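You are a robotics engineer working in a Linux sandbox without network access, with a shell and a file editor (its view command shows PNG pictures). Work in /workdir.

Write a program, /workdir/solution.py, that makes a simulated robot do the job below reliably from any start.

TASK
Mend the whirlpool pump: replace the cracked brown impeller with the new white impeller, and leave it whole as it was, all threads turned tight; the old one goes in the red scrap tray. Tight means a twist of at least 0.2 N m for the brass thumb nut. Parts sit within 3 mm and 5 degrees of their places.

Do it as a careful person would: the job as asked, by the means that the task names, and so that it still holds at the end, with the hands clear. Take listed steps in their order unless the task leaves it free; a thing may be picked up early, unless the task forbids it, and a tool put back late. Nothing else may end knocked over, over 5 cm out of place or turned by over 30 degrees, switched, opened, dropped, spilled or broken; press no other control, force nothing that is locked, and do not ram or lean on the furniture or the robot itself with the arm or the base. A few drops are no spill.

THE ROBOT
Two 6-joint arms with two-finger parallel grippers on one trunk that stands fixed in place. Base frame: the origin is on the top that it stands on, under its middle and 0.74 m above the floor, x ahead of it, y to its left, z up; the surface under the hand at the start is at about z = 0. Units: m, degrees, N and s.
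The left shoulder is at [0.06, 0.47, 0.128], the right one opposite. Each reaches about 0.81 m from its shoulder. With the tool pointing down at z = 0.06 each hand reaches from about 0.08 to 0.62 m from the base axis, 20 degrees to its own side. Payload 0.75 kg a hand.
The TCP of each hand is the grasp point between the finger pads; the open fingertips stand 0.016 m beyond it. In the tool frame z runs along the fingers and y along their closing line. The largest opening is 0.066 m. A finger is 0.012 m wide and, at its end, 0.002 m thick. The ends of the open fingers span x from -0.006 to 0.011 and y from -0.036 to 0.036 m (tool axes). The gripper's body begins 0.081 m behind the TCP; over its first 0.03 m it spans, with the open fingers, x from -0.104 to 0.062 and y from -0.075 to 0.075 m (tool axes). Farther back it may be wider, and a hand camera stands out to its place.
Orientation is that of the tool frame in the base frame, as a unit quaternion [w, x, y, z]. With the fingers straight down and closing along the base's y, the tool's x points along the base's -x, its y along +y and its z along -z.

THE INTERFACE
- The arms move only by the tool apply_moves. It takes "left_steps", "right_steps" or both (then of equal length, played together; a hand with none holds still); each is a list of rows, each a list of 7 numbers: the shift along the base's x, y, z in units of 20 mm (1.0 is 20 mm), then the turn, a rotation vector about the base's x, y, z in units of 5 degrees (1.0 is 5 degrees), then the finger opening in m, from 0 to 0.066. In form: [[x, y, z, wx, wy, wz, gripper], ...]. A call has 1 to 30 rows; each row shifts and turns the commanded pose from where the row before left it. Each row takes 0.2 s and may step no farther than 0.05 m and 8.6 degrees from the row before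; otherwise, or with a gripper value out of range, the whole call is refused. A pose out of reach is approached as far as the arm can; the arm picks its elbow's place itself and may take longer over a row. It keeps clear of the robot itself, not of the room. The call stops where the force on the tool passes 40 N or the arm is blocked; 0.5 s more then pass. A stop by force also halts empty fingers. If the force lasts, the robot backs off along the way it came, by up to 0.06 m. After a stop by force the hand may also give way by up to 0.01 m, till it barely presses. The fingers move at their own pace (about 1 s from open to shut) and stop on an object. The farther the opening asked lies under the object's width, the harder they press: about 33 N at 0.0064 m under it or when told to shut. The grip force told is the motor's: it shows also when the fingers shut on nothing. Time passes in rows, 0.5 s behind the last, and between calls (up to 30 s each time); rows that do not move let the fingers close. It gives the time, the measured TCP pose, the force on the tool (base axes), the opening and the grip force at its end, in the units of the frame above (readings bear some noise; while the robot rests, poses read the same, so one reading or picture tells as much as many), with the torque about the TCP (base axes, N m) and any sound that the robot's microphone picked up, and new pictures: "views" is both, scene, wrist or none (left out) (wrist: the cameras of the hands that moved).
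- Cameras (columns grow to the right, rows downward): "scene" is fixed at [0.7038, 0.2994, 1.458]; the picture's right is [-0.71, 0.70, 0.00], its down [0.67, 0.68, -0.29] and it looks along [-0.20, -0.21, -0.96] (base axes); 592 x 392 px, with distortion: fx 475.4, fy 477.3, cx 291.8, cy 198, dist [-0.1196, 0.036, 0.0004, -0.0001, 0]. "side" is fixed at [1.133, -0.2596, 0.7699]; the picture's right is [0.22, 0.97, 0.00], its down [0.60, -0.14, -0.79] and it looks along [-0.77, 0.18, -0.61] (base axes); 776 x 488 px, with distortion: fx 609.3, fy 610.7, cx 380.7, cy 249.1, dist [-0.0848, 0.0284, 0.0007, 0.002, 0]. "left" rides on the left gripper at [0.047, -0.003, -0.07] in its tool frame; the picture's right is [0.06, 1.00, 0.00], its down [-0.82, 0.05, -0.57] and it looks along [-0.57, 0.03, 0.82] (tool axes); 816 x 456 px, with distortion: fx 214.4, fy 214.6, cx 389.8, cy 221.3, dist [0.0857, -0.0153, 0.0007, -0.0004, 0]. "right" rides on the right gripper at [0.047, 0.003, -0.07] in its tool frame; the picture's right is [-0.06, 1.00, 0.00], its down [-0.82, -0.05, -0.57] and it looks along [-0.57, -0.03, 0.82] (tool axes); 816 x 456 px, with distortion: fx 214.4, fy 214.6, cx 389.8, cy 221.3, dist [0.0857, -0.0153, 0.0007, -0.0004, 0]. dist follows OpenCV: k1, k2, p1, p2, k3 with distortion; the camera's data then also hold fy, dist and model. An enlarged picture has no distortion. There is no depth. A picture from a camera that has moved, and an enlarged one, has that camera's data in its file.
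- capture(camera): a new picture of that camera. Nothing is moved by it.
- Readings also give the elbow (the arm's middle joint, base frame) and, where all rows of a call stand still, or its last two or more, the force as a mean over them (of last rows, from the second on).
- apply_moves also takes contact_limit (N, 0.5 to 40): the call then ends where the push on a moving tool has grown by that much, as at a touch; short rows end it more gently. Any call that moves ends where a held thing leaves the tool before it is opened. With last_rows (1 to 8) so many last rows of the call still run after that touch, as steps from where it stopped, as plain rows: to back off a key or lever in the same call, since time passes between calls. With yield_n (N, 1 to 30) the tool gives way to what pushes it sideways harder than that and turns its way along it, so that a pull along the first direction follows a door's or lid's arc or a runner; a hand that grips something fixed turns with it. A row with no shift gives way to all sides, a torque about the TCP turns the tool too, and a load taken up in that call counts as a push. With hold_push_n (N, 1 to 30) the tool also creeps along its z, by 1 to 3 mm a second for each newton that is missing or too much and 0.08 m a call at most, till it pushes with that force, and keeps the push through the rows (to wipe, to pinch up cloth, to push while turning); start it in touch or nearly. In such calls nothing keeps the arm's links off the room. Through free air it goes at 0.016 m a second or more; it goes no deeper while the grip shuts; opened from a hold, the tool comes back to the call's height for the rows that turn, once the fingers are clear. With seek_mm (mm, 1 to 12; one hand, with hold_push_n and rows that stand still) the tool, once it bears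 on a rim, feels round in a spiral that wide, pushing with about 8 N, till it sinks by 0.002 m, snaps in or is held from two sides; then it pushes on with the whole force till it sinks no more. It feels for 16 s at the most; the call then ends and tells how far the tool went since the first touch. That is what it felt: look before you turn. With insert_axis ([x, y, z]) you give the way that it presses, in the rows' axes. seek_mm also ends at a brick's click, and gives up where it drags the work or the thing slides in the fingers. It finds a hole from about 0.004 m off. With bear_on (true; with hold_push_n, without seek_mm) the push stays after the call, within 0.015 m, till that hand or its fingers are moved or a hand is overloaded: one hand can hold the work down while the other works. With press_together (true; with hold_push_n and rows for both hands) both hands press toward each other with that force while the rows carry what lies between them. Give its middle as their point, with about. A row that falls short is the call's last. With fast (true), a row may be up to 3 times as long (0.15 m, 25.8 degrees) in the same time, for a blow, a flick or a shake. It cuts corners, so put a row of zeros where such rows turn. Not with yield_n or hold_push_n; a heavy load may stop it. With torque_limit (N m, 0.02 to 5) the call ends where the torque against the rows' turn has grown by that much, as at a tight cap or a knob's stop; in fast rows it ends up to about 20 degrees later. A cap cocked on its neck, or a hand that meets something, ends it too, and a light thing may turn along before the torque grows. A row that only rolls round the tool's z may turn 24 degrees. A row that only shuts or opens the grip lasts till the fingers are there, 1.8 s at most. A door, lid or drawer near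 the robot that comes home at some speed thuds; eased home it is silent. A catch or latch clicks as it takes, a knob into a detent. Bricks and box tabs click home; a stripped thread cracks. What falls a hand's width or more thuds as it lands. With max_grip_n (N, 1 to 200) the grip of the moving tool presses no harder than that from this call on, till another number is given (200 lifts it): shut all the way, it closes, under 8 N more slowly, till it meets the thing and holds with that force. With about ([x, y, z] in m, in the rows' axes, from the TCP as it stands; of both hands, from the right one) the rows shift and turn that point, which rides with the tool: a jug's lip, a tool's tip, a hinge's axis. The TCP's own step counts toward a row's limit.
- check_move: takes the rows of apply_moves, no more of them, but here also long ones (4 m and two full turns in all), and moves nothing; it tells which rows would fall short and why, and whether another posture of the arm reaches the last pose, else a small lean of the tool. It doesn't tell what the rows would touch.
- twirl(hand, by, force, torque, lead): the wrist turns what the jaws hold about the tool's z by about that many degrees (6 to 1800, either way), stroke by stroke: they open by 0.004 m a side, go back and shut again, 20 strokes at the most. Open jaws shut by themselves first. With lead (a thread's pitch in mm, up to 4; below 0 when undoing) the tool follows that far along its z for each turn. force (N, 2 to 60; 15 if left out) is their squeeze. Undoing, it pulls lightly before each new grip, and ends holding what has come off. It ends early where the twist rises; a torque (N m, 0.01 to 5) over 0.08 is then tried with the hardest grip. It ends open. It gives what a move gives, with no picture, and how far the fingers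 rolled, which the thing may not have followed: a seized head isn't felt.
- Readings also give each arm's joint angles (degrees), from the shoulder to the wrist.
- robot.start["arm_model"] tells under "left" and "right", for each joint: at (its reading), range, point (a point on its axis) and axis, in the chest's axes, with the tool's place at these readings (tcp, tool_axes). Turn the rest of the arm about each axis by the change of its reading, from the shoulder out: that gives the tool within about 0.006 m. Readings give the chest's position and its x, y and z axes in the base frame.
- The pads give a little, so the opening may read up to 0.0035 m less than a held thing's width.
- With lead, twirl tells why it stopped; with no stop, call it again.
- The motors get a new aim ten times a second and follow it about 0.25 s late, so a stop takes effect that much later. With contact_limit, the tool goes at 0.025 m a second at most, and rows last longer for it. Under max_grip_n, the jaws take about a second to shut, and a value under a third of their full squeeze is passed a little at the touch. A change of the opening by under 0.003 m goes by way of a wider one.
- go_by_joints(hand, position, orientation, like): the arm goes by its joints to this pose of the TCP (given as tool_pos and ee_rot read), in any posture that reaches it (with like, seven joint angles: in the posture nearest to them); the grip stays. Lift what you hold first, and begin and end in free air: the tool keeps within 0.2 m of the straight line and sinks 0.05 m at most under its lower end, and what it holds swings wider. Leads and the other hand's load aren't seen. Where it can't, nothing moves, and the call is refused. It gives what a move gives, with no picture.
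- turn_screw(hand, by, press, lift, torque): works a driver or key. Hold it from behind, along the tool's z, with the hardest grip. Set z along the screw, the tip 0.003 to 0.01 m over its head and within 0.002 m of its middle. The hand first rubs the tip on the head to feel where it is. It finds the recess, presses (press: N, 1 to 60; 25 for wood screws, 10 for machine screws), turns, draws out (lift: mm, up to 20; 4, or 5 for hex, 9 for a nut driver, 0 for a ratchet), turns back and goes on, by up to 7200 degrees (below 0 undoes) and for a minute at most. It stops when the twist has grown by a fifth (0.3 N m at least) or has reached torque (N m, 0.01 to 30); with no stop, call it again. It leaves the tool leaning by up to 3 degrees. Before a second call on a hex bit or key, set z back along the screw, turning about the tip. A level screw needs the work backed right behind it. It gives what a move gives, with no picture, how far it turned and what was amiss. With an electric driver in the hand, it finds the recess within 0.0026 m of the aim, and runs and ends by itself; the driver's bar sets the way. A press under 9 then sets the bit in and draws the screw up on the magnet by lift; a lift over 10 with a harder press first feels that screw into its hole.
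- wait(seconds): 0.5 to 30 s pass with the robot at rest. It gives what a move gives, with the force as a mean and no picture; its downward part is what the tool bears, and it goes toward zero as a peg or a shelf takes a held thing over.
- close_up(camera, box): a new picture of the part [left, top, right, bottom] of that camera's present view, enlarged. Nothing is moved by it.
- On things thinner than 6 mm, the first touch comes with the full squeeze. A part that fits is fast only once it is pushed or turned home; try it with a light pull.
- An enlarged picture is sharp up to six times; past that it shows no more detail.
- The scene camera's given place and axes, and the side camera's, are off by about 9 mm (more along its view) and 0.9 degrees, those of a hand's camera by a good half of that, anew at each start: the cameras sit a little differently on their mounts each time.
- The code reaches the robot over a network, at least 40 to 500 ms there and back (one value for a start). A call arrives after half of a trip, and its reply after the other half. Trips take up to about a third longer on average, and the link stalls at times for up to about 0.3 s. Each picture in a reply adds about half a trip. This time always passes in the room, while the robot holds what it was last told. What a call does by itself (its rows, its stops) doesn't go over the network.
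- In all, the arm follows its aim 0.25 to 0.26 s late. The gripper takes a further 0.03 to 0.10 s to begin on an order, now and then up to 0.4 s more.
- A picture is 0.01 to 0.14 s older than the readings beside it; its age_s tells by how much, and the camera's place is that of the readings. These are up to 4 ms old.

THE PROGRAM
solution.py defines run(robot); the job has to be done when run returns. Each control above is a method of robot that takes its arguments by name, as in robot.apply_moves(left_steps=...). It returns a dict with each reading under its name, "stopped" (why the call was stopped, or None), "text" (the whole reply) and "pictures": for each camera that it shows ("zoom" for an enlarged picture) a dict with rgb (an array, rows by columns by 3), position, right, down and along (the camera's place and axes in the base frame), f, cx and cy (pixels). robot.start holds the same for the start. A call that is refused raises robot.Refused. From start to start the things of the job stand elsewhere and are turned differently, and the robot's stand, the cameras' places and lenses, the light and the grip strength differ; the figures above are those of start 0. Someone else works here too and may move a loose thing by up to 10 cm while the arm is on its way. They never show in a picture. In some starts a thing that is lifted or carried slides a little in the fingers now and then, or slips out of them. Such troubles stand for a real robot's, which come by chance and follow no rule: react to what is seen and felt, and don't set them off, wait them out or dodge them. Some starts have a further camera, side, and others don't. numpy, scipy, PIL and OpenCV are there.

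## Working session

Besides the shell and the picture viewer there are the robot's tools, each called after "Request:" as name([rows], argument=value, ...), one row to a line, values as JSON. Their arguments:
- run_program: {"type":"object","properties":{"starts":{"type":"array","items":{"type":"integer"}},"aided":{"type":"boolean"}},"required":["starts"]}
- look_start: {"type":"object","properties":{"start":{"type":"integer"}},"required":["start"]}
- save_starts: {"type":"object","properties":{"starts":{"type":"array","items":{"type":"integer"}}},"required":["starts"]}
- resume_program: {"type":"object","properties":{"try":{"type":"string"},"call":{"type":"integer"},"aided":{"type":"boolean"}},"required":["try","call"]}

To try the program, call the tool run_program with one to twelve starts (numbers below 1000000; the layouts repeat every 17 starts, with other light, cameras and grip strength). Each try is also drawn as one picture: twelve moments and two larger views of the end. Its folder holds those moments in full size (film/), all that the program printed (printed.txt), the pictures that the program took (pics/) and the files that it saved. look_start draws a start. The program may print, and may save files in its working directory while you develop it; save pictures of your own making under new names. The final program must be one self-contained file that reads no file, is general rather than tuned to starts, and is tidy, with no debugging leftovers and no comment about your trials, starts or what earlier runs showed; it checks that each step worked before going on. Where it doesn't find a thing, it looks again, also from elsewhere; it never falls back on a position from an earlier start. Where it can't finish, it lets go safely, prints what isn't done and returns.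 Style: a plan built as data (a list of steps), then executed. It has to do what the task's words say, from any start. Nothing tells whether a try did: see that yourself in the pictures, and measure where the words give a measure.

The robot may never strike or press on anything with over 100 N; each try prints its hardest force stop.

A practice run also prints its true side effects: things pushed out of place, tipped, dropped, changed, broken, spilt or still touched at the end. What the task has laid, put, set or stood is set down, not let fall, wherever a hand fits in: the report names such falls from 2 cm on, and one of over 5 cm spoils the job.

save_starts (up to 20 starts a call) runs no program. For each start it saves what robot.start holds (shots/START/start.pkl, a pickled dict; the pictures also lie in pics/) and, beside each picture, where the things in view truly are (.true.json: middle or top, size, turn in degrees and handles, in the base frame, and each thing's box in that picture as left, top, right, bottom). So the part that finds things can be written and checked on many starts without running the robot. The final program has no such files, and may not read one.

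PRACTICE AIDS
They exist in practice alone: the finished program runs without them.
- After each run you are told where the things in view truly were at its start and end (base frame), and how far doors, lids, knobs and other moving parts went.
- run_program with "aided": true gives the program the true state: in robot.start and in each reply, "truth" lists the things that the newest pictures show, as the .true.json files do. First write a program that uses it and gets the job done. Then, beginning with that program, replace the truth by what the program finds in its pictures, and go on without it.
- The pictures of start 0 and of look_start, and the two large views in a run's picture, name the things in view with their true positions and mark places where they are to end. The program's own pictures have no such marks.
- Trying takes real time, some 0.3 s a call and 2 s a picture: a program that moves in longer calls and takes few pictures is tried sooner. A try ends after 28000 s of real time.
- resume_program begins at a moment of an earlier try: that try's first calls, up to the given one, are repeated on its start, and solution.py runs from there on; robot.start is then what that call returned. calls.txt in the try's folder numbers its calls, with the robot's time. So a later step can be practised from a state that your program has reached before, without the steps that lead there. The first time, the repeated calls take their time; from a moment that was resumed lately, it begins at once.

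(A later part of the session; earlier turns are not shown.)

```bash
cd /workdir && cat src/c_shapes.py src/d_arm.py exp/dbg.py
```

```text
# ---------------------------------------------------------------- the things of the job (lengths in mm)

DECK = 135 * MM
STUDS = [upright(78 * MM * heading(angle), angle) for angle in (90, -20, 200)]

FLANGE = [Lathe([(93.5, -8.5, "o+"), (93.5, 0, "o+")], facets=24)]
COVER = [
    Lathe([(60, 0, "e-"), (60, 6, "o-"), (52.9, 6, "x"), (52.9, 24.7, "o"), (49.4, 29, "o"), (24.9, 29, "x"),
           (24.9, 64, "o"), (20, 64, "e+")], facets=32),
    Lathe([(13.5, 54, "x"), (13.5, 91.7, "o"), (9, 91.7, "e+")], pose([0, 0, 15.7 * MM], turn([90, 0, 0]))),
    *[Lathe([(13, 0, "o"), (13, 6, "o")], stud, arc=115) for stud in STUDS],
]
RIM = [
    *FLANGE,
    Lathe([(55.3, 0.5, "e-"), (51.45, 0.5, "e+")]),
]
STUD = [Lathe([(3, 0, "e-"), (3, 19.9, "o-"), (1.9, 21, "o-")])]
SHAFT = [Lathe([(13, 0, "o-"), (13, 4, "o-"), (6, 4, "x"), (6, 24.1, "o"), (4.1, 26, "o")])]
NUT = [Lathe([(7.35, 0, "e"), (7.35, 24.5, "x"), (13.05, 24.5, "o"), (13.05, 38, "o"), (3.1, 38, "e+")])]
VANE = [Ridge((*start, 15), (*end, 15), 6) for start, end in (
    ((14.4, -0.4), (25.6, 9.8)), ((12.7, 1.4), (23.4, 11.2)), ((25.6, 9.8), (29.9, 24.7)), ((23.4, 11.2), (27.5, 25.3)))]
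IMPELLER = [
    Lathe([(40, 0, "o"), (40, 3, "o"), (12, 3, "x"), (12, 30.4, "o"), (10.4, 32, "o")], facets=32),
    *[edge for angle in range(0, 360, 60) for edge in moved(VANE, upright((0, 0, 0), angle))],
]

BOARD = pose([0, -29 * MM, 132 * MM], turn([63, 0, 0]))
PUMP_COLOURS = [(circle(68, 0), "dark", True), (circle(86, 0), "dark", True), (circle(112, 0), "dark", False),
                (circle(36, 29), "pale", True)]
COVER_COLOURS = [(circle(32, 29), "pale", True), (circle(50, 20), "pale", True), (circle(80, 0), "pale", False)]
IMPELLER_COLOURS = [(np.vstack([circle(34, 5), circle(18, 15, 8)]), "pale", True), (circle(52, 0), "pale", False)]
TRAY_COLOURS = [(rectangle(71, 61, 28), "red", True), (rectangle(92, 82, 22), "red", False),
                (np.vstack([rectangle(42, 34, 4, 4), circle(20, 4, 8)]), "plain red", True)]
LEAFLET_COLOURS = [(carry(BOARD, rectangle(0.198, 0.136, 0, 8)) / MM, "paper", True),
                   (carry(BOARD, rectangle(0.225, 0.164, 0, 8)) / MM, "paper", False)]


def finger_edges(opening):
    """The edges of both fingertips as the hand camera sees them, in the tool's frame."""
    edges, y = [], opening / 2 / MM + 0.2
    for side in (-1, 1):
        near, far, back = (7.5, side * y, 16), (-2.3, side * y, 16), (7.5, side * (y + 1.5), 16)
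        for start, end, count in ((far, near, 16), ((-12.4, side * (y + 2.6), -14), far, 24),
                                  (near, back, 2), (back, (13.7, side * (y + 14), -14), 24)):
            edges.append(Ridge(start, end, count, -side))
    return edges


def finger_outline(opening, side):
    corners = np.array([[-2.3, 0, 16], [7.5, 0, 16], [7.5, 2, 16], [17, 18, -25], [30, 40, -50], [0, 60, -60],
                        [-19, 3, -50]]) * MM + [0, opening / 2, 0]
    corners *= [1, side, 1]
    return polygon(corners, 7)


# ---------------------------------------------------------------- the arms

OPEN = 0.066
DOWN = np.diag([-1.0, 1.0, -1.0])
RUN_UP = (0.5, -2.2, -2.4, 1.2, 1.6, 1.2)


class Trouble(Exception):
    """A step did not come out as it should."""


def grip_pose(point, yaw, lean=0.0):
    """The tool at a point, fingers down and leaning forward about their closing line, its front toward yaw."""
    return pose(point, turn([0, 0, yaw]) @ turn([0, -lean, 0]) @ DOWN)


def shifted(at, shift):
    return pose(at[:3, 3] + shift, at[:3, :3])


def between(start, end, length=0.03, angle=8.0):
    """Evenly spaced poses on the straight way from start (left out) to end."""
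    shift, spin = end[:3, 3] - start[:3, 3], turn_vector(end @ inverse(start))
    count = int(max(1, np.ceil(norm(shift) / length), np.ceil(norm(spin) / angle)))
    return [pose(start[:3, 3] + shift * k / count, turn(spin * k / count) @ start[:3, :3])
            for k in range(1, count + 1)]


class Arm:
    """One arm with its gripper and its hand camera.

    Poses are given as the tool truly stands. The motors' readings are off from that by a small turn, the twist,
    which is measured from things that are known to stand upright.
    """

    def __init__(self, robot, side):
        self.robot, self.side = robot, side
        start, model = robot.start, robot.start["arm_model"][side]
        chest = pose(start["chest position"], np.array(start["chest axes"]).T)
        _, self.shoulder, _, elbow, _, wrist, _, tcp = carry(chest, [*model["point"], model["tcp"]])
        self.upper, self.fore, self.palm = norm(elbow - self.shoulder), norm(wrist - elbow), norm(tcp - wrist)
        self.twist, self.lag = np.eye(3), np.eye(4)
        self.note(start)
        self.aim, self.opening = self.read, OPEN
        self.mount = inverse(self.read) @ View(start["pictures"][side]).pose

    def note(self, reply):
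        w, x, y, z = reply[self.side + "_ee_rot"]
        self.read = pose(reply[self.side + "_tool_pos"], Rotation.from_quat([x, y, z, w]).as_matrix())
        self.width = reply[self.side + "_width"]
        self.torque = np.array(reply[self.side + "_wrist_torque"])
        self.reply = reply

    @property
    def tool(self):
        return pose(self.read[:3, 3], self.twist @ self.read[:3, :3])

    @property
    def camera(self):
        return self.tool @ self.mount

    def as_read(self, at):
        return pose(at[:3, 3], self.twist.T @ at[:3, :3])

    def skeleton(self, tools):
        """Elbow, wrist and the six joint axes for a stack of tool poses."""
        wrist = tools[..., :3, 3] - self.palm * tools[..., :3, 2]
        span = wrist - self.shoulder
        length = np.linalg.norm(span, axis=-1, keepdims=True)
        side = unit(np.cross(UP, span))
        ahead = np.minimum((self.upper ** 2 - self.fore ** 2 + length ** 2) / (2 * length), self.upper)
        elbow = self.shoulder + (ahead * span + np.sqrt(self.upper ** 2 - ahead ** 2) * np.cross(span, side)) / length
        fore = unit(wrist - elbow)
        return elbow, wrist, (UP, side, side, fore, unit(np.cross(fore, tools[..., :3, 2])), tools[..., :3, 2])

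    def send(self, aims, **limits):
        """Plays one row for each commanded pose; gives the reason if the robot stopped early."""
        rows = []
        for aim in aims:
            shift, spin = aim[:3, 3] - self.aim[:3, 3], turn_vector(aim @ inverse(self.aim))
            rows.append([*map(float, shift / 0.02), *map(float, spin / 5), float(self.opening)])
            self.aim = aim
        for first in range(0, len(rows), 30):
            self.note(self.robot.apply_moves(**{self.side + "_steps": rows[first:first + 30]}, **limits))
            if self.reply["stopped"]:
                self.aim = self.read
                return self.reply["stopped"]
        return None

    def glide(self, aims, length=0.03, **limits):
        """Moves the commanded pose through these, in rows that the robot accepts."""
        rows = [self.aim]
        for aim in aims:
            rows += between(rows[-1], aim, length)
        return self.send(rows[1:], **limits)

    def follow(self, poses, length=0.03):
        stopped = self.glide([self.as_read(at) for at in poses], length)
        if stopped:
            raise Trouble(f"the {self.side} arm was stopped: {stopped}")

    def shift(self, shift, length=0.01, **limits):
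        return self.glide([shifted(self.aim, shift)], length, **limits)

    def squeeze(self, opening):
        self.opening = opening
        self.send([self.aim])

    def roll(self, angle, pace=22.0, **limits):
        """Rolls the wrist alone, counterclockwise as seen from behind the hand."""
        count = int(np.ceil(abs(angle) / pace))
        return self.send([self.aim @ upright((0, 0, 0), -angle * k / count) for k in range(1, count + 1)], **limits)

    def leading(self, target):
        """The command that brings the tool to a target if it lags as it last did."""
        return pose(target[:3, 3] + self.lag[:3, 3], self.lag[:3, :3] @ self.twist.T @ target[:3, :3])

    def settle(self, target, tolerance=0.35 * MM, tries=3):
        """Brings the tool exactly to a pose close by.

        Friction holds each joint anywhere within a band. So all of them come in from the same side each time, the
        side from which they come when the tool is lowered, and the lag of one run is taken up in the next.
        """
        for _ in range(tries):
            aim = self.leading(target)
            elbow, wrist, axes = self.skeleton(aim)
            back = np.eye(4)
            for point, axis, angle in zip((self.shoulder, self.shoulder, elbow, wrist, wrist, wrist), axes, RUN_UP):
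                back = back @ pose(point, turn(axis * angle)) @ pose(-point)
            rows = between(self.aim, back @ aim)
            stopped = self.send(rows + rows[-1:] + between(rows[-1], aim, 0.012))
            if stopped:
                raise Trouble(f"the {self.side} arm was stopped: {stopped}")
            self.lag = pose(aim[:3, 3] - self.read[:3, 3], aim[:3, :3] @ self.read[:3, :3].T)
            miss = self.read[:3, 3] - target[:3, 3]
            if norm(miss[:2]) < tolerance and abs(miss[2]) < 4 * tolerance:
                return

    def look(self, point=None, radius=0.0):
        """A picture of the hand camera with the fingers masked; with a point, an enlarged one round that."""
        if point is None:
            self.lens = view = View(self.robot.capture(camera=self.side)["pictures"][self.side])
        else:
            view = close_up(self.robot, self.side, self.lens, carry(inverse(self.camera), point), radius)
        for side in (-1, 1):
            outline_ = view.project(carry(inverse(self.mount), finger_outline(self.width, side)))
            corners = [np.clip(outline_, -20000, 20000).astype(np.int32)]
            cv2.fillPoly(view.hidden, corners, 1)
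            cv2.polylines(view.hidden, corners, True, 1, int(3 + 0.02 * view.focal[0]))
        return view

    def calibrate(self):
        """Measures from the fingertips where the hand camera truly sits; gives how well they were seen."""
        self.lens = View(self.robot.capture(camera=self.side)["pictures"][self.side])
        edges, told = finger_edges(self.width), inverse(self.mount)
        slack = np.array([8, 8, 8, 0.3, 0.3, 0.3])
        at, _, _ = find_shape(self.lens, edges, [told @ pose([0, 0, z * MM]) for z in range(-16, 17, 2)], 0.016,
                              slack, blur=2, keep=5)
        zoom = close_up(self.robot, self.side, self.lens, carry(at, [0, 0, 0.004]), 0.024)
        at, share, _ = fit_shape([self.lens, zoom], edges, pose(at[:3, 3], told[:3, :3]), slack, (4, 3, 2, 1.5, 1, 1))
        self.mount = inverse(at)
        return share

    def fit(self, views, shape, guess, slack, screens=(), reaches=(6, 4, 3, 2, 1.5, 1, 1)):
        at, share, count = fit_shape(views, shape, inverse(self.camera) @ guess, np.array(slack, float), reaches,
                                     screens)
        return self.camera @ at, share, count

    def find(self, view, shape, guesses, span, slack, screens=()):
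        at, share, count = find_shape(view, shape, [inverse(self.camera) @ guess for guess in guesses], span,
                                      np.array(slack, float), screens=screens)
        return self.camera @ at, share, count

    def level(self, at):
        """Corrects the twist by a thing, seen at this pose, that truly stands upright; gives its pose anew."""
        in_tool = inverse(self.tool) @ at
        axis = (self.read @ in_tool)[:3, 2]
        way = np.cross(axis, UP)
        self.twist = turn(way / max(norm(way), 1e-9) * np.degrees(np.arctan2(norm(way), axis[2])))
        return self.tool @ in_tool


def close_up(robot, camera, lens, point, radius):
    """An enlarged picture round a point that is given in the camera's frame."""
    half = np.clip(lens.focal[0] * radius / max(point[2], 0.02), lens.size[1] / 12, lens.size[1] / 2)
    half = half * lens.size / lens.size[1]
    middle = np.clip(lens.project(point), half, lens.size - half)
    box = [int(round(edge)) for edge in (*(middle - half), *(middle + half))]
    return View(robot.close_up(camera=camera, box=box)["pictures"]["zoom"])


# ---- experiment helpers
import pickle
np.set_printoptions(precision=4,suppress=True,linewidth=200)
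REC=[]
def draw(view,shape,at,screens=(),img=None):
    rows=outline(shape,inverse(at)[:3,3],screens)
    px,nm,seen=trace(view,rows,at)
    if img is None:
        img=view.rgb.copy(); img[view.hidden>0]=img[view.hidden>0]//2+np.array([0,0,90],np.uint8)
    if seen.sum()<1: return img
    g,w=match_edges(view,px[seen],nm[seen],rows[seen,9],1.0)
    for p,gg,ww in zip(px[seen],g,w):
        c=(0,255,0) if (ww>0.17 and abs(gg)<1) else (255,0,255)
        cv2.circle(img,tuple((p*16).round().astype(int)),16,c,-1,cv2.LINE_AA,4)
    return img
def keep(tag,arm,views,**k):
    REC.append(dict(tag=tag,views=[dict(rgb=cv2.imencode('.png',v.rgb)[1],focal=v.focal,centre=v.centre,dist=v.dist,pose=v.pose,hidden=cv2.imencode('.png',v.hidden)[1]) for v in views],
        read=arm.read,twist=arm.twist,mount=arm.mount,width=arm.width,side=arm.side,truth=arm.reply.get('truth'),**k))
def dump(): pickle.dump(REC,open('rec.pkl','wb'))
def mm(v): return (np.asarray(v)*1000).round(1)
def log(a,tag=''):
    r=a.reply
    print(tag.ljust(8),a.side[0],'t',r['time_s'],'p',mm(a.read[:3,3]),'lag',mm(a.read[:3,3]-a.aim[:3,3]),turn_vector(a.read@inverse(a.aim)).round(1),'w',a.width,'F',r[a.side+'_force'],'T',r[a.side+'_wrist_torque'],r['stopped'] or '',*extra(r))
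def extra(r): return [l for l in r['text'].split('\n') if l and not l.startswith(('left_','right_','chest','time','left joints','right joints','stopped'))]
def tr(r,name): return [(t['centre'],t['yaw'],t['tilt']) for t in r.get('truth',[]) if name in t['name'] and 'yaw' in t]
def say(tag,at): print('   ',tag,mm(at[:3,3]),'yaw',round(yaw_of(at),1),'ax',np.degrees(at[:2,2]).round(1))
def resume(robot,s):
    st=pickle.load(open(f'/workdir/shots/{s}/start.pkl','rb'));now=robot.start
    robot.start=st;A=[Arm(robot,'left'),Arm(robot,'right')]
    for a in A: a.note(now);a.aim=a.read;a.opening=min(OPEN,a.width)
    for a in A:
        r=robot.go_by_joints(hand=a.side,position=now[a.side+'_tool_pos'],orientation=now[a.side+'_ee_rot'],like=now[a.side+'_joint angles']);a.note(r);log(a,'sync')
    return A
def truth(a,*names):
    r=a.robot.capture(camera='scene');print('    TRUTH',*[(n,tr(r,n)) for n in names])
```

```bash
cd /workdir && cat exp/e3.py exp/e4.py exp/e5.py
```

```text
def run(robot):
    try: go(robot)
    finally: dump()
def go(robot):
    L,R=resume(robot,0)
    L.mount=pose(np.array([42.2,-4.2,-66.6])*MM,L.mount[:3,:3])
    pump=upright([0.298,0.0375,DECK],117.6);yaw=bearing(pump[:3,3]-L.shoulder)
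    def look(tag,S=FLANGE+COVER):
        nonlocal pump
        v=L.look();at,sh,n=L.fit([v],S,pump,[5,5,5,2,2,2]);pump=L.level(at)
        say(f'{tag} pump {sh:.2f} {n} twist {turn_vector(L.twist).round(1)}',pump);keep(tag,L,[v],at=pump);return v
    look('c0');rng=np.random.default_rng(1)
    for i in range(3):
        L.settle(grip_pose(pump[:3,3]+[0,0,0.09]+rng.normal(size=3)*0.003,yaw),tries=2,tolerance=0)
    def lift(n,step):
        for j in range(n):
            st=L.shift([0,0,step],0.003);log(L,'lift')
            if st: return False
        return True
    for t in range(3):
        look('c1');L.settle(grip_pose(pump[:3,3]+[0,0,0.051],yaw));look('c2')
        L.squeeze(0);log(L,'shut');look('c3');held=inverse(L.tool)@pump
        if lift(5,0.009): break
        L.squeeze(OPEN);truth(L,'cover');L.follow([grip_pose(pump[:3,3]+[0,0,0.09],yaw)])
    def inhand(tag,S):
        nonlocal held
        v=L.look();at,sh,n=L.fit([v],S,L.tool@held,[3,3,3,2,2,2]);say(f'{tag} in hand {sh:.2f} {n} moved',inverse(held)@inverse(L.tool)@at);held=inverse(L.tool)@at;keep(tag,L,[v],at=at,pump=pump)
    inhand('lifted',COVER);truth(L,'cover','motor')
    for d in([0,0,-0.012],[0,0,-0.008]):
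        L.shift(d);log(L);inhand('low',COVER)
    L.shift([0,0,0.03]);T=L.tool
    for d in(-0.05*heading(yaw),0.06*heading(yaw+90)):
        L.follow([shifted(T,d)]);inhand('aside',COVER)
    p=np.array([-0.10,0.17,0]);yw=bearing(p-L.shoulder)
    L.follow([grip_pose([0.2,0.2,0.26],-70),grip_pose([0,0.2,0.26],-100),grip_pose(p+[0,0,0.24],yw),grip_pose(p+[0,0,0.075],yw)]);log(L,'above');inhand('table',COVER)
    print(L.shift([0,0,-0.04],0.005,contact_limit=8));log(L,'touch');L.send([L.aim]);log(L,'rest')
    L.squeeze(OPEN);log(L,'open');L.shift([0,0,0.05]);inhand('parkedcover',COVER) if 0 else keep('parkedcover',L,[L.look()],at=L.tool@held)
    L.follow([grip_pose(p+[0,0,0.24],yw),grip_pose([0,0.2,0.26],-100),grip_pose([0.2,0.2,0.26],-70)]);truth(L,'cover')
    def bare(tag,yws,h):
        for yw in yws:
            L.follow([grip_pose(pump[:3,3]+[0,0,h]-0.01*heading(yaw),yaw+yw)]);v=look(tag,FLANGE);REC.pop();keep(tag,L,[v,L.look(pump[:3,3]+[0,0,0.015],0.055)],at=pump)
    bare('old',(-70,70,0),0.085)
    L.opening=0.04;L.settle(grip_pose(pump[:3,3]+[0,0,0.038],yaw));L.squeeze(0);log(L,'shut');held=inverse(L.tool)@pump@pose([0,0,.004])
    for j in range(8):
        L.shift([0,0,0.005],0.003);log(L,'lift')
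        if j in(3,7): inhand('imp',IMPELLER)
    truth(L,'brown','motor');T=L.tool
    for d in(0.015*heading(yaw),0.04*heading(yaw+90)):
        L.follow([shifted(T,d+[0,0,0.01])]);inhand('impaside',IMPELLER)
    p=np.array([0.100,0.163,0]);yw=bearing(p-L.shoulder)
    L.follow([grip_pose(p+[0,0,0.24],yw),grip_pose(p+[0,0,0.12],yw)]);keep('tray',L,[L.look()]);L.follow([grip_pose(p+[0,0,0.06],yw)]);log(L,'above')
    print(L.shift([0,0,-0.04],0.005,contact_limit=8));log(L,'touch');L.squeeze(0.045);L.shift([0,0,0.05]);keep('scrapped',L,[L.look()])
    L.follow([grip_pose(p+[0,0,0.24],yw)])
    bare('bare',(-70,70,0),0.07)
    L.follow([grip_pose([0.3,0.2,0.27],-45),grip_pose([0.3,0.47,0.33],0,15)])
    for cam in('scene','side'):
        r=robot.capture(camera=cam);v=View(r['pictures'][cam]);keep(cam,L,[v,close_up(robot,cam,v,carry(inverse(v.pose),pump[:3,3]),0.08)],at=pump)
    L.send([L.aim])
def run(robot):
    try: go(robot)
    finally: dump()
def go(robot):
    L,R=resume(robot,0)
    L.mount=pose(np.array([42.2,-4.2,-66.6])*MM,L.mount[:3,:3])
    pump=upright([0.298,0.0375,DECK],117.6);yaw=bearing(pump[:3,3]-L.shoulder)
    ST=[b for s in STUDS for b in moved(STUD,s)]
    held=None
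    def look(tag,S,H=None,slack=(5,5,5,2,2,2),zoom=None):
        nonlocal pump,held
        vs=[L.look()];scr=()
        if zoom: vs.append(L.look(*zoom))
        if H:
            at,sh,n=L.fit(vs,H,L.tool@held,[3,3,3,2,2,2 if H is COVER else .01]);held=inverse(L.tool)@at;scr=moved(H,inverse(pump)@at);print(f'    held {sh:.2f} {n}')
        if S:
            at,sh,n=L.fit(vs,S,pump,slack,scr);pump=L.level(at)
            say(f'{tag} pump {sh:.2f} {n} twist {turn_vector(L.twist).round(1)}',pump)
        if H: say('   part in pump',inverse(pump)@L.tool@held)
        keep(tag,L,vs,at=pump,held=held)
    def pick(at,h,yw,S,w):
        nonlocal held
        L.opening=w
        L.follow([grip_pose(at[:3,3]+[0,0,h+0.04],yw)]);v=L.look()
        at,sh,n=L.find(v,S,[at],0.02,[10,10,5,1,1,5 if S is COVER else .01]);say(f'found {sh:.2f} {n}',at)
        L.settle(grip_pose(at[:3,3]+[0,0,h+0.018],yw),tries=1)
        at,sh,n=L.fit([L.look()],S,at,[3,3,3,1,1,2 if S is COVER else .01]);say(f'near {sh:.2f} {n}',at)
        L.settle(grip_pose(at[:3,3]+[0,0,h],yw),tries=2,tolerance=.0008);L.squeeze(0);log(L,'shut');held=inverse(L.tool)@at
        L.shift([0,0,0.04]);log(L,'lifted')
    def align(seat,S,H,zoom=None,n=3):
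        for i in range(n):
            at=L.tool@held;want=pump@seat
            if H is not COVER: want=pose(want[:3,3],turn([0,0,yaw_of(at)]))
            err=(at[:3,3]-want[:3,3]);print('    err',mm(err),round(tilt_of(at),1))
            if i and norm(err[:2])<0.0005: break
            L.settle(want@inverse(held),tries=2);look('align',S,H,zoom=zoom() if zoom else None)
    def lower(n,step=0.002):
        for j in range(n):
            f0=L.reply['left_force'][2]
            st=L.shift([0,0,-step]);log(L,'lower');print('          part',mm((inverse(pump)@L.tool@held)[:3,3]))
            if st or L.reply['left_force'][2]>22: break
    look('c0',FLANGE+COVER);L.settle(grip_pose(pump[:3,3]+[0,0,0.08],yaw),tries=1);look('c1',FLANGE+COVER)
    L.settle(grip_pose(pump[:3,3]+[0,0,0.051],yaw),tries=2);L.squeeze(0);held=inverse(L.tool)@pump
    L.shift([0,0,0.06]);log(L,'up');look('lifted',None,COVER)
    p=np.array([-0.10,0.17,0]);yw=bearing(p-L.shoulder)
    way=[grip_pose([0.2,0.2,0.26],-70),grip_pose([0,0.2,0.26],-100),grip_pose(p+[0,0,0.24],yw)]
    L.follow(way+[grip_pose(p+[0,0,0.075],yw)]);L.shift([0,0,-0.04],0.005,contact_limit=8);cover=L.tool@held;L.squeeze(OPEN)
    L.follow(way[::-1]+[grip_pose(pump[:3,3]+[0,0,0.085],yaw)])
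    print('== impeller');L.opening=0.04
    OLD=RIM+ST+moved(IMPELLER,pose([0,0,.004]));look('old',OLD)
    L.settle(grip_pose(pump[:3,3]+[0,0,0.06],yaw),tries=1);look('old',OLD)
    L.settle(grip_pose(pump[:3,3]+[0,0,0.038],yaw),tries=2);L.squeeze(0);held=inverse(L.tool)@pump@pose([0,0,.004])
    L.shift([0,0,0.05]);log(L,'pulled');look('imp',RIM+ST,IMPELLER)
    align(pose([0,0,0.030]),RIM+ST,IMPELLER)
    print(L.shift([0,0,-0.034],0.004,contact_limit=8));log(L,'touch');look('touch',RIM+ST,IMPELLER)
    lower(9);look('pushed',RIM+ST,IMPELLER);truth(L,'brown','motor')
    L.squeeze(0.04);L.shift([0,0,0.05]);log(L);truth(L,'brown','motor')
    print('== cover');L.follow(way);pick(upright(cover[:3,3],yaw_of(cover)),0.051,yw,COVER,OPEN)
    look('coverheld',None,COVER)
    T=pump@pose([0,0,0.04])@inverse(held)
    L.follow(way[::-1]+[shifted(T,0.06*heading(yaw+90))]);look('aside',RIM+ST,COVER)
    align(pose([0,0,0.025]),RIM+ST,COVER);truth(L,'cover','motor')
    print(L.shift([0,0,-0.034],0.004,contact_limit=8));log(L,'touch');look('touch',FLANGE,COVER);truth(L,'cover','motor')
    L.squeeze(OPEN);L.shift([0,0,0.05]);truth(L,'cover','motor')
    spots=[(0.237,0.306),(0.219,0.242),(0.267,0.226)]
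    for k,(x,y) in zip((0,2),spots):
        print('== nut',k);yw=bearing(np.array([x,y,0])-L.shoulder)
        L.follow([grip_pose([0.28,0.15,0.27],-60),grip_pose([x,y,0.24],yw)]);pick(upright([x+.003,y+.004,0]),0.037,yw,NUT,0.045)
        stud=lambda z:carry(pump@STUDS[k],[0,0,z]);yn=bearing(stud(0)-L.shoulder)
        L.follow([grip_pose([x,y,0.24],yw),grip_pose(stud(0.09),yn)])
        S=FLANGE+COVER+moved(STUD,STUDS[k]);look('nut',S,NUT)
        align(STUDS[k]@pose([0,0,0.025]),S,NUT,zoom=lambda:(stud(0.025),0.03))
        print(L.shift([0,0,-0.022],0.004,contact_limit=6));log(L,'touch');look('touch',S,NUT,zoom=(stud(0.025),0.03));truth(L,'nut','motor')
        if (inverse(pump)@L.tool@held)[2,3]>0.016: print('missed');break
        if k==0:
            L.roll(60);log(L,'back');L.roll(-210);log(L,'first');look('turned',S,NUT);truth(L,'nut')
        else:
            L.squeeze(0.038);truth(L,'nut');L.roll(150);L.squeeze(0);L.roll(-300);log(L,'first');look('turned',S,NUT);truth(L,'nut')
        for i in range(9):
            L.squeeze(0.038);L.roll(300,pace=24);L.squeeze(0);st=L.roll(-300,pace=24,torque_limit=0.15 if k==0 else 0.35);log(L,f'stroke{i}');print('   ',L.reply['left_joint angles'][-1]);truth(L,'nut','motor')
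            if st: break
        for j in range(8 if k==0 else 0):
            L.roll(-3);log(L,'more');print('   ',L.reply['left_joint angles'][-1])
        look('tight',S,NUT);truth(L,'nut','motor');L.squeeze(0.038);log(L,'open');L.shift([0,0,0.04]);L.roll(-wrap(bearing(-L.tool[:3,0])-yn));log(L)
def run(robot):
    try: go(robot)
    finally: dump()
def go(robot):
    L,R=resume(robot,0)
    L.mount=pose(np.array([42.2,-4.2,-66.6])*MM,L.mount[:3,:3])
    pump=upright([0.298,0.0375,DECK],117.6);yaw=bearing(pump[:3,3]-L.shoulder)
    ST=[b for s in STUDS for b in moved(STUD,s)]
    held=None
    def look(tag,S,H=None,slack=(5,5,5,2,2,2),zoom=None):
        nonlocal pump,held
        vs=[L.look()];scr=()
        if zoom: vs.append(L.look(*zoom))
        if H:
            at,sh,n=L.fit(vs,H,L.tool@held,[3,3,3,2,2,2 if H is COVER else .01]);held=inverse(L.tool)@at;scr=moved(H,inverse(pump)@at);print(f'    held {sh:.2f} {n}')
        if S:
            at,sh,n=L.fit(vs,S,pump,slack,scr);pump=L.level(at)
            say(f'{tag} pump {sh:.2f} {n} twist {turn_vector(L.twist).round(1)}',pump)
        if H: say('   part in pump',inverse(pump)@L.tool@held)
        keep(tag,L,vs,at=pump,held=held)
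    def pick(at,h,yw,S,w):
        nonlocal held
        L.opening=w
        L.follow([grip_pose(at[:3,3]+[0,0,h+0.04],yw)]);v=L.look()
        at,sh,n=L.find(v,S,[at],0.02,[10,10,5,1,1,5 if S is COVER else .01]);say(f'found {sh:.2f} {n}',at)
        L.settle(grip_pose(at[:3,3]+[0,0,h+0.018],yw),tries=1)
        at,sh,n=L.fit([L.look()],S,at,[3,3,3,1,1,2 if S is COVER else .01]);say(f'near {sh:.2f} {n}',at)
        L.settle(grip_pose(at[:3,3]+[0,0,h],yw),tries=2,tolerance=.0008);L.squeeze(0);log(L,'shut');held=inverse(L.tool)@at
        L.shift([0,0,0.04]);log(L,'lifted')
    def align(seat,S,H,zoom=None,n=3):
        for i in range(n):
            at=L.tool@held;want=pump@seat
            if H is not COVER: want=pose(want[:3,3],turn([0,0,yaw_of(at)]))
            err=(at[:3,3]-want[:3,3]);print('    err',mm(err),round(tilt_of(at),1))
            if i and norm(err[:2])<0.0005: break
            L.settle(want@inverse(held),tries=2);look('align',S,H,zoom=zoom() if zoom else None)
    def press(seat,S,H,over=0.005,zoom=None):
        d=(inverse(pump)@L.tool@held)[2,3]-seat+over
        st=L.shift([0,0,-d],0.003);log(L,'pressed');look('pressed',S,H,zoom=zoom)
    def seek(n,w,S,H,zoom=None):
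        t=L.reply['time_s'];r=robot.apply_moves(left_steps=[[0,0,0,0,0,0,0]]*2,hold_push_n=n,seek_mm=w,insert_axis=[0,0,-1]);L.note(r);log(L,'seek');print('   took',r['time_s']-t);look('sought',S,H,zoom=zoom)
        L.note(robot.go_by_joints(hand='left',position=r['left_tool_pos'],orientation=r['left_ee_rot'],like=r['left_joint angles']));L.aim=pose(r['left_tool_pos'],L.read[:3,:3]);log(L,'sync')
    def lower(n,step=0.002):
        for j in range(n):
            f0=L.reply['left_force'][2]
            st=L.shift([0,0,-step]);log(L,'lower');print('          part',mm((inverse(pump)@L.tool@held)[:3,3]))
            if st or L.reply['left_force'][2]>22: break
    look('c0',FLANGE+COVER);L.settle(grip_pose(pump[:3,3]+[0,0,0.08],yaw),tries=1);look('c1',FLANGE+COVER)
    L.settle(grip_pose(pump[:3,3]+[0,0,0.051],yaw),tries=2);L.squeeze(0);held=inverse(L.tool)@pump
    L.shift([0,0,0.06]);log(L,'up');look('lifted',None,COVER)
    L.shift(0.06*heading(yaw+90));look('aside',RIM+ST,COVER)
    for off in(0.002,0):
        print('-- off',off)
        align(pose([off,0,0.026]),RIM+ST,COVER,n=2 if off else 1)
        press(0,FLANGE,COVER);truth(L,'cover','motor')
        if off: L.shift([0,0,0.05]);look('up',RIM+ST,COVER)
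    L.squeeze(OPEN);L.shift([0,0,0.05]);truth(L,'cover','motor')
    spots=[(0.237,0.306),(0.219,0.242),(0.267,0.226)]
    for k,(x,y) in zip((0,2),spots):
        print('== nut',k);yw=bearing(np.array([x,y,0])-L.shoulder)
        L.follow([grip_pose([0.28,0.15,0.27],-60),grip_pose([x,y,0.24],yw)]);pick(upright([x+.003,y+.004,0]),0.037,yw,NUT,0.045)
        stud=lambda z:carry(pump@STUDS[k],[0,0,z]);yn=bearing(stud(0)-L.shoulder)
        L.follow([grip_pose([x,y,0.24],yw),grip_pose(stud(0.09),yn)])
        S=FLANGE+COVER+moved(STUD,STUDS[k]);look('nut',S,NUT)
        for off in((0.002,0.0012,0,0) if k==0 else (0,0,0)):
            print('-- off',off)
            align(STUDS[k]@pose([0,off,0.026]),S,NUT,zoom=lambda:(stud(0.025),0.03),n=2)
            press(0.012,S,NUT,over=0.002,zoom=(stud(0.025),0.03));inn=(inverse(pump)@L.tool@held)[2,3]<0.016
            if not inn: seek(8,3,S,NUT);inn=(inverse(pump)@L.tool@held)[2,3]<0.016
            truth(L,'nut','motor')
            if inn and off==0: break
            L.shift([0,0,0.035]);look('up',S,NUT)
        else: return
        if k==0:
            L.roll(60);log(L,'back');L.roll(-210);log(L,'first');look('turned',S,NUT);truth(L,'nut')
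        else:
            L.squeeze(0.038);truth(L,'nut');L.roll(150);L.squeeze(0);L.roll(-300);log(L,'first');look('turned',S,NUT);truth(L,'nut')
        for i in range(9):
            L.squeeze(0.038);L.roll(300,pace=24);L.squeeze(0);st=L.roll(-300,pace=24,torque_limit=0.15 if k==0 else 0.35);log(L,f'stroke{i}');print('   ',L.reply['left_joint angles'][-1]);truth(L,'nut','motor')
            if st: break
        for j in range(8 if k==0 else 0):
            L.roll(-3);log(L,'more');print('   ',L.reply['left_joint angles'][-1])
        look('tight',S,NUT);truth(L,'nut','motor');L.squeeze(0.038);log(L,'open');L.shift([0,0,0.04]);L.roll(-wrap(bearing(-L.tool[:3,0])-yn));log(L)
```

```bash
cd /workdir && cat exp/e1.py exp/e2.py vt.py sc.py t9.py reach.py exp/kin.py; ls runs shots/0 shots/0/pics
```

```text
def settle(a,target,k=3,tol=0.0004):
    for i in range(k):
        e=a.read[:3,3]-target[:3,3]
        if norm(e[:2])<tol and abs(e[2])<0.001: break
        a.glide([a.corrected(target)])
    print('    settled',i,mm(a.read[:3,3]-target[:3,3]))
def run(robot):
    try: go(robot)
    finally: dump()
def go(robot):
    L=Arm(robot,'left');R=Arm(robot,'right')
    R.follow([grip_pose([0.29,-0.2,0.33],0),grip_pose([0.30,-0.47,0.33],0)]);log(R)
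    pump=upright([0.295,0.034,DECK],119)
    L.follow([grip_pose([0.33,0.22,0.27],-45)]);L.squeeze(0.045)
    m=L.mount;print('cal',L.calibrate(),mm(L.mount[:3,3]),mm(m[:3,3]),turn_vector(inverse(m)@L.mount))
    there=[True]*3
    def look(tag,span=0,k=None):
        nonlocal pump
        v=L.look();nuts=[b for s,t in zip(STUDS,there) if t for b in moved(NUT,s@pose([0,0,.006]))]
        S=FLANGE+COVER+nuts
        if span: pump,sh,n=L.find(v,S,[pump@pose([0,0,z]) for z in(-.01,0,.01)],span,[10,10,10,3,3,3])
        at,sh,n=L.fit([v],S,pump,[5,5,5,2,2,2]);pump=L.level(at)
        say(f'{tag} pump {sh:.2f} {n} twist {turn_vector(L.twist).round(1)}',pump);keep(tag,L,[v],at=pump);return v
    spots=[(0.30,0.27),(0.24,0.30),(0.20,0.25)]
    spots=[(0.27,0.23),(0.22,0.25),(0.24,0.31)]
    for k in (1,2,0):
        nut=lambda:(pump@STUDS[k])[:3,3]*[1,1,0]+[0,0,pump[2,3]+0.043]
        d=nut()-L.shoulder;yaw=bearing(d);lean=20 if norm(d[:2])>0.53 else 0;half=55 if lean else 90
        print('== nut',k,norm(d[:2]),yaw,lean)
        L.follow([grip_pose(nut()+[0,0,0.04],yaw,lean+(8 if lean else 0))]);log(L,'hover');look('hover',0.03)
        L.follow([grip_pose(nut()+[0,0,0.022],yaw,lean)]);look('near');settle(L,grip_pose(nut()+[0,0,0.022],yaw,lean))
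        L.opening=0.038;L.shift([0,0,-0.022]);look('down');settle(L,grip_pose(nut(),yaw,lean));log(L)
        arc=lambda a,b:[grip_pose(nut(),yaw+f,lean) for f in np.linspace(a,b,int(abs(b-a)/8)+2)[1:]]
        if lean:
            for a,b in((0,half),(half,0),(0,-half)):
                L.follow(arc(a,b));look(f'at{b}');log(L)
            settle(L,grip_pose(nut(),yaw-half,lean))
        else:
            L.roll(half);look('at+');L.roll(-2*half);look('at-');settle(L,grip_pose(nut(),yaw-half,lean))
        there[k]=False
        n=int(np.ceil(6.7*180/half))
        for i in range(n):
            L.squeeze(0)
            if i<2: log(L,'shut')
            if lean: L.follow(arc(-half,half))
            else: L.roll(2*half)
            if i<3 or i>n-3: log(L,f'stroke{i}')
            L.squeeze(0.038)
            if i%4==3: look(f's{i}');print('   ',tr(robot.apply_moves(left_steps=[[0,0,0,0,0,0,.038]],views='wrist'),'pump motor'))
            if i==n-1: break
            if lean: L.follow(arc(half,-half))
            else: L.roll(-2*half)
        if lean: L.follow(arc(half,0))
        else: L.roll(-half)
        v=look('free');z=L.look(nut()-[0,0,0.012],0.03)
        at,sh,c=L.fit([v,z],NUT,pump@STUDS[k]@pose([0,0,.012]),[2,2,4,3,3,.01],moved(COVER,inverse(STUDS[k]@pose([0,0,.012]))));say(f'nut on stud {sh:.2f} {c}',inverse(pump@STUDS[k])@at);keep('freez',L,[v,z],at=at)
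        settle(L,grip_pose(nut()+[0,0,0.004],yaw,lean));L.squeeze(0);log(L,'grip');held=inverse(L.tool)@at
        for j in range(4):
            L.shift([0,0,0.006],0.003);log(L,'lift')
        v=look('lifted');z=L.look(nut()-[0,0,0.005],0.035);at,sh,c=L.fit([v,z],NUT,L.tool@held,[2,2,4,3,3,.01]);say(f'nut in hand {sh:.2f} {c}',at);say('before',L.tool@held);keep('liftz',L,[v,z],at=at)
        held=inverse(L.tool)@at;h=L.tool[2,3]-at[2,3]
        L.follow([shifted(L.tool,[0,0,0.02])]);x,y=spots.pop()
        yw=bearing(np.array([x,y,0])-L.shoulder)
        L.follow([grip_pose([x,y,0.24],yw,lean),grip_pose([x,y,h+0.012],yw,lean)]);log(L,'above')
        for j in range(7):
            L.shift([0,0,-0.003]);log(L,'lower')
        L.squeeze(0.04);log(L,'open');L.shift([0,0,0.03]);v=L.look();z=L.look([x,y,0.02],0.035);keep('parked',L,[v,z],at=upright([x,y,0]))
        L.follow([grip_pose([x,y,0.24],yw,lean)])
    L.opening=OPEN
    yaw=bearing(pump[:3,3]-L.shoulder)
    for yw in(-60,60,0):
        L.follow([grip_pose(pump[:3,3]+[0,0,0.105]-0.02*heading(yaw),yaw+yw)]);v=look('cover',0.02)
        for s in STUDS: keep('ear',L,[L.look(carry(pump@s,[0,0,0.01]),0.02)],at=pump)
import time
def run(robot):
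    t0=time.time();print('wall',t0%10000)
    def w(tag): print(tag,round(time.time()-t0,1))
    A=[Arm(robot,'left'),Arm(robot,'right')]
    for a in A:
        s=a.shoulder;r=norm((a.read[:3,3]-s)[:2]);b=bearing(a.read[:3,3]-s)
        a.follow([grip_pose(s*[1,1,0]+(0.24+(r-0.24)*f)*heading(b*f)+[0,0,0.33],0,15) for f in np.linspace(0.9,0,8)]);log(a)
    w('parked')
    r=robot.capture(camera='scene');w('scene')
    v=View(r['pictures']['scene']);T={t['name']:t for t in r['truth']}
    for name,rad in(('pump motor',0.13),('new white impeller',0.09),('red scrap tray',0.13),('pump leaflet',0.26)):
        if name in T: close_up(robot,'scene',v,carry(inverse(v.pose),T[name]['centre']),rad)
    w('zooms')
    pickle.dump(r['truth'],open('truth.pkl','wb'))
    for a in A:
        a.squeeze(0.045);m=a.mount;print('cal',a.calibrate(),mm(a.mount[:3,3]-m[:3,3]),turn_vector(inverse(m)@a.mount))
    w('cal');print('sim',A[1].reply['time_s'])
# offline helpers
import pickle,glob,json,sys
exec(open('/workdir/src/a_geom.py').read()); exec(open('/workdir/src/b_fit.py').read())
np.set_printoptions(precision=3,suppress=True,linewidth=200)
def draw(view,shape,at,screens=(),scale=1,img=None):
    rows=outline(shape,inverse(at)[:3,3])
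    px,nm,seen=trace(view,rows,at)
    if img is None:
        img=view.rgb.copy(); img[view.hidden>0]=img[view.hidden>0]//2+np.array([0,0,90],np.uint8)
        img=cv2.resize(img,None,fx=scale,fy=scale,interpolation=cv2.INTER_CUBIC)
    if seen.sum()<1: return img
    g,w=match_edges(view,px[seen],nm[seen],rows[seen,9],1.0)
    for p,gg,ww in zip(px[seen],g,w):
        c=(0,255,0) if (ww>0.17 and abs(gg)<1) else (255,0,255)
        cv2.circle(img,tuple((((p+0.5)*scale-0.5)*16).round().astype(int)),16,c,-1,cv2.LINE_AA,4)
    return img
def save(imgs,cols=2,out='/workdir/pics/a.png',scale=1):
    h=max(i.shape[0] for i in imgs);w=max(i.shape[1] for i in imgs);rows=(len(imgs)+cols-1)//cols
    M=np.zeros((h*rows,w*cols,3),np.uint8)
    for k,i in enumerate(imgs):
        if i.ndim==2: i=np.dstack([i]*3)
        M[k//cols*h:k//cols*h+i.shape[0],k%cols*w:k%cols*w+i.shape[1]]=i
    if scale!=1: M=cv2.resize(M,None,fx=scale,fy=scale,interpolation=cv2.INTER_AREA)
    cv2.imwrite(out,M[...,::-1])
def pic(r): return list(r['pics'].values())[0]
from PIL import Image
def loadpic(path):
    d=json.load(open(path.replace('.png','.json')));d['rgb']=np.array(Image.open(path).convert('RGB'));return d
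def toolpose(r,h):
    q=r[h+'_ee_rot'];return pose(r[h+'_tool_pos'],Rotation.from_quat([q[1],q[2],q[3],q[0]]).as_matrix())
def bundle(groups,P,free,reaches=(6,4,3,2,1.5,1,1),psig=3.0):
    """groups: dicts(items=[(view,fn)],at,slack[,guess]); returns P"""
    P=dict(P);P00=dict(P);ng=len(groups);nf=len(free)
    for g in groups: g.setdefault('guess',g['at']);g['st']=g.get('st',None)
    for reach in reaches:
        H=np.zeros((6*ng+nf,)*2);b=np.zeros(6*ng+nf);tot=[]
        for k,g in enumerate(groups):
            at=g['at'];eye=inverse(at)[:3,3];idx=list(range(6*k,6*k+6))+list(range(6*ng,6*ng+nf));sc=[]
            piv=np.mean([x.middle for x in g['items'][0][1](P)],0)
            for v,fn in g['items']:
                rows=outline(fn(P),eye);px,nm,seen=trace(v,rows,at)
                if seen.sum()<5: continue
                px,nm=px[seen],nm[seen];gap,w=match_edges(v,px,nm,rows[seen,9],reach)
                J=[np.sum((v.project(carry(nudge(at,0.01*e,piv),rows[seen,:3]))-px)*nm,1)/0.01 for e in np.eye(6)]
                for f in free:
                    r2=np.vstack([x.edges(eye) for x in fn({**P,f:P[f]+0.001})])
                    J.append(np.sum((v.project(carry(at,r2[seen,:3]))-px)*nm,1)/0.001 if len(r2)==len(rows) else np.zeros(len(px)))
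                J=np.column_stack(J);W=0.15*w/reach**2/(1+(gap/reach)**2)**2
                H[np.ix_(idx,idx)]+=J.T@(W[:,None]*J);b[idx]+=J.T@(W*gap)
                sc.append(np.minimum(w/.35,1)*np.exp(-.5*(gap/reach)**2))
            g['share']=np.concatenate(sc).mean() if sc else 0;g['piv']=piv
            d=inverse(g['guess'])@at;st=np.r_[(carry(d,piv)-piv)/MM,turn_vector(d)];g['st']=st
            s=np.array(g['slack'],float)**-2;i6=idx[:6];H[i6,i6]+=s;b[i6]-=s*st
        for j,f in enumerate(free): H[6*ng+j,6*ng+j]+=psig**-2;b[6*ng+j]-=(P[f]-P00[f])*psig**-2
        x=np.linalg.solve(H,b)
        for k,g in enumerate(groups): g['at']=nudge(g['at'],x[6*k:6*k+6],g['piv'])
        for j,f in enumerate(free): P[f]+=x[6*ng+j]
    sd=np.sqrt(np.diag(np.linalg.inv(H)))[6*ng:]
    print(' '.join(f'{f}={P[f]:.2f}({s:.2f})' for f,s in zip(free,sd)))
    return P
def loadsrc(*names):
    for n in names: exec(open(f'/workdir/src/{n}.py').read(),globals())
loadsrc('c_shapes','d_arm')
def unview(d):
    v=View(dict(rgb=cv2.imdecode(d['rgb'],1),f=d['focal'][0],fy=d['focal'][1],cx=d['centre'][0],cy=d['centre'][1],dist=d['dist'],right=d['pose'][:3,0],down=d['pose'][:3,1],along=d['pose'][:3,2],position=d['pose'][:3,3]))
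    v.hidden=cv2.imdecode(d['hidden'],0);return v
def loadrec(run): return pickle.load(open(glob.glob(f'/workdir/runs/{run}*/rec.pkl')[0],'rb'))
def camof(r): return pose(r['read'][:3,3],r['twist']@r['read'][:3,:3])@r['mount']
from vt import *
exec(open('/workdir/reach.py').read().split("if __name__")[0])
def scenes():
    for s in range(17,29):
        yield s,View(loadpic(sorted(glob.glob(f'runs/011_start{s}/pics/00[2-9]_scene.png'))[0]))
    for s in range(17): yield s,View(loadpic(f'shots/{s}/pics/000_scene.png'))
def thing(s,n): return [t for t in truth(s%17) if n in t['name']]
from sc import *
import time
ims=[]
for s,v in scenes():
    t=time.time();o=[];img=v.rgb.copy();off=0
    for n,pat,z,pitch,yaws in(('motor',PUMP_COLOURS,DECK,.015,[0]),('white',IMPELLER_COLOURS,0,.01,[0]),('red scrap',TRAY_COLOURS,0,.02,np.arange(0,180,20)),('leaflet',LEAFLET_COLOURS,0,.03,np.arange(0,360,15))):
        f=search_pattern(v,v.pose,pat,np.array([.25,0,z]),.6,pitch,yaws)
        T=thing(s,n);at=f[0][1]
        e=(at[:2,3]-T[0]['centre'][:2]) if T else np.zeros(2)
        if n=='motor': off=e
        o.append(f"{n[:3]} {f[0][0]:.2f}/{f[1][0]:.2f} {((e-(off if n!='motor' else 0))*1000).round().astype(int)}"+(f" {wrap((yaw_of(at)-T[0]['yaw'])*(2 if 'red' in n else 1))/(2 if 'red' in n else 1):.0f}" if T and len(yaws)>1 else ''))
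        for P,_,w in pat:
            for p in v.project(carry(inverse(v.pose)@at,P*MM)): cv2.circle(img,tuple(p.round().astype(int)),1,(0,255,0) if w else (255,0,255),-1)
    print(s,' | '.join(o),round(time.time()-t,1))
import json,glob,pickle,numpy as np,sys
def truth(s):
    t={}
    for f in glob.glob(f'shots/{s}/pics/*.true.json'):
        for th in json.load(open(f))['things']:
            if 'foot_top_z' in th: t[(th['name'],tuple(th['centre']))]=th
    return list(t.values())
if __name__=='__main__':
  for s in range(17):
    st=pickle.load(open(f'shots/{s}/start.pkl','rb'))
    am=st['arm_model']
    sh={h:np.array(am[h]['point'][1])+st['chest position'] for h in am}
    o=[]
    for th in sorted(truth(s),key=lambda t:t['name']):
        if th['name'].split()[0] in('brass','new','red') or 'motor' in th['name']:
            d=[np.linalg.norm(np.array(th['centre'][:2])-sh[h][:2]) for h in('left','right')]
            o.append(f"{th['name'][:3]} {d[0]:.3f}/{d[1]:.3f}")
    print(s,sh['left'].round(3),' '.join(o))
class Chain:
    def __init__(self, model, chest):
        keep = [i for i, axis in enumerate(model["axis"]) if norm(axis) > 0.5]
        self.keep = keep
        self.rest = np.array(model["at"])[keep]
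        self.limits = np.array(model["range"])[keep]
        self.points = carry(chest, np.array(model["point"])[keep])
        self.axes = np.array(model["axis"])[keep] @ chest[:3, :3].T
        self.axes /= np.linalg.norm(self.axes, axis=1)[:, None]
        self.tool = chest @ pose(model["tcp"], Rotation.from_matrix(np.array(model["tool_axes"]).T).as_matrix())
    def forward(self, angles):
        total, columns = np.eye(4), []
        for point, axis, change in zip(self.points, self.axes, angles - self.rest):
            columns.append((carry(total, point), total[:3, :3] @ axis))
            spin = turn(axis * change)
            total = total @ pose(point - spin @ point, spin)
        tool = total @ self.tool
        return tool, np.array([[*np.radians(np.cross(a, tool[:3, 3] - p)), *a] for p, a in columns]).T
    def solve(self, target, q):
        q=np.array(q,float)
        for _ in range(30):
            t,J=self.forward(q)
            e=np.r_[target[:3,3]-t[:3,3],turn_vector(target@inverse(t))]
            d=np.linalg.solve(J,e);q+=d*min(1,20/np.abs(d).max())
            if np.abs(d).max()<1e-3: break
        return q
def chain(st,h): return Chain(st['arm_model'][h],pose(st['chest position'],np.array(st['chest axes']).T))
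runs:
002_start0
003_start0
004_start0
005_start0
006_start0
007_start0
008_start0
009_start0
010_start0
011_start17
011_start18
011_start19
011_start20
011_start21
011_start22
011_start23
011_start24
011_start25
011_start26
011_start27
011_start28
012_start0
013_start0
014_start0
015_start0
016_start0

shots/0:
pics
start.pkl

shots/0/pics:
000_left.json
000_left.png
000_left.true.json
000_right.json
000_right.png
000_right.true.json
000_scene.json
000_scene.png
000_scene.true.json
000_side.json
000_side.png
000_side.true.json
```

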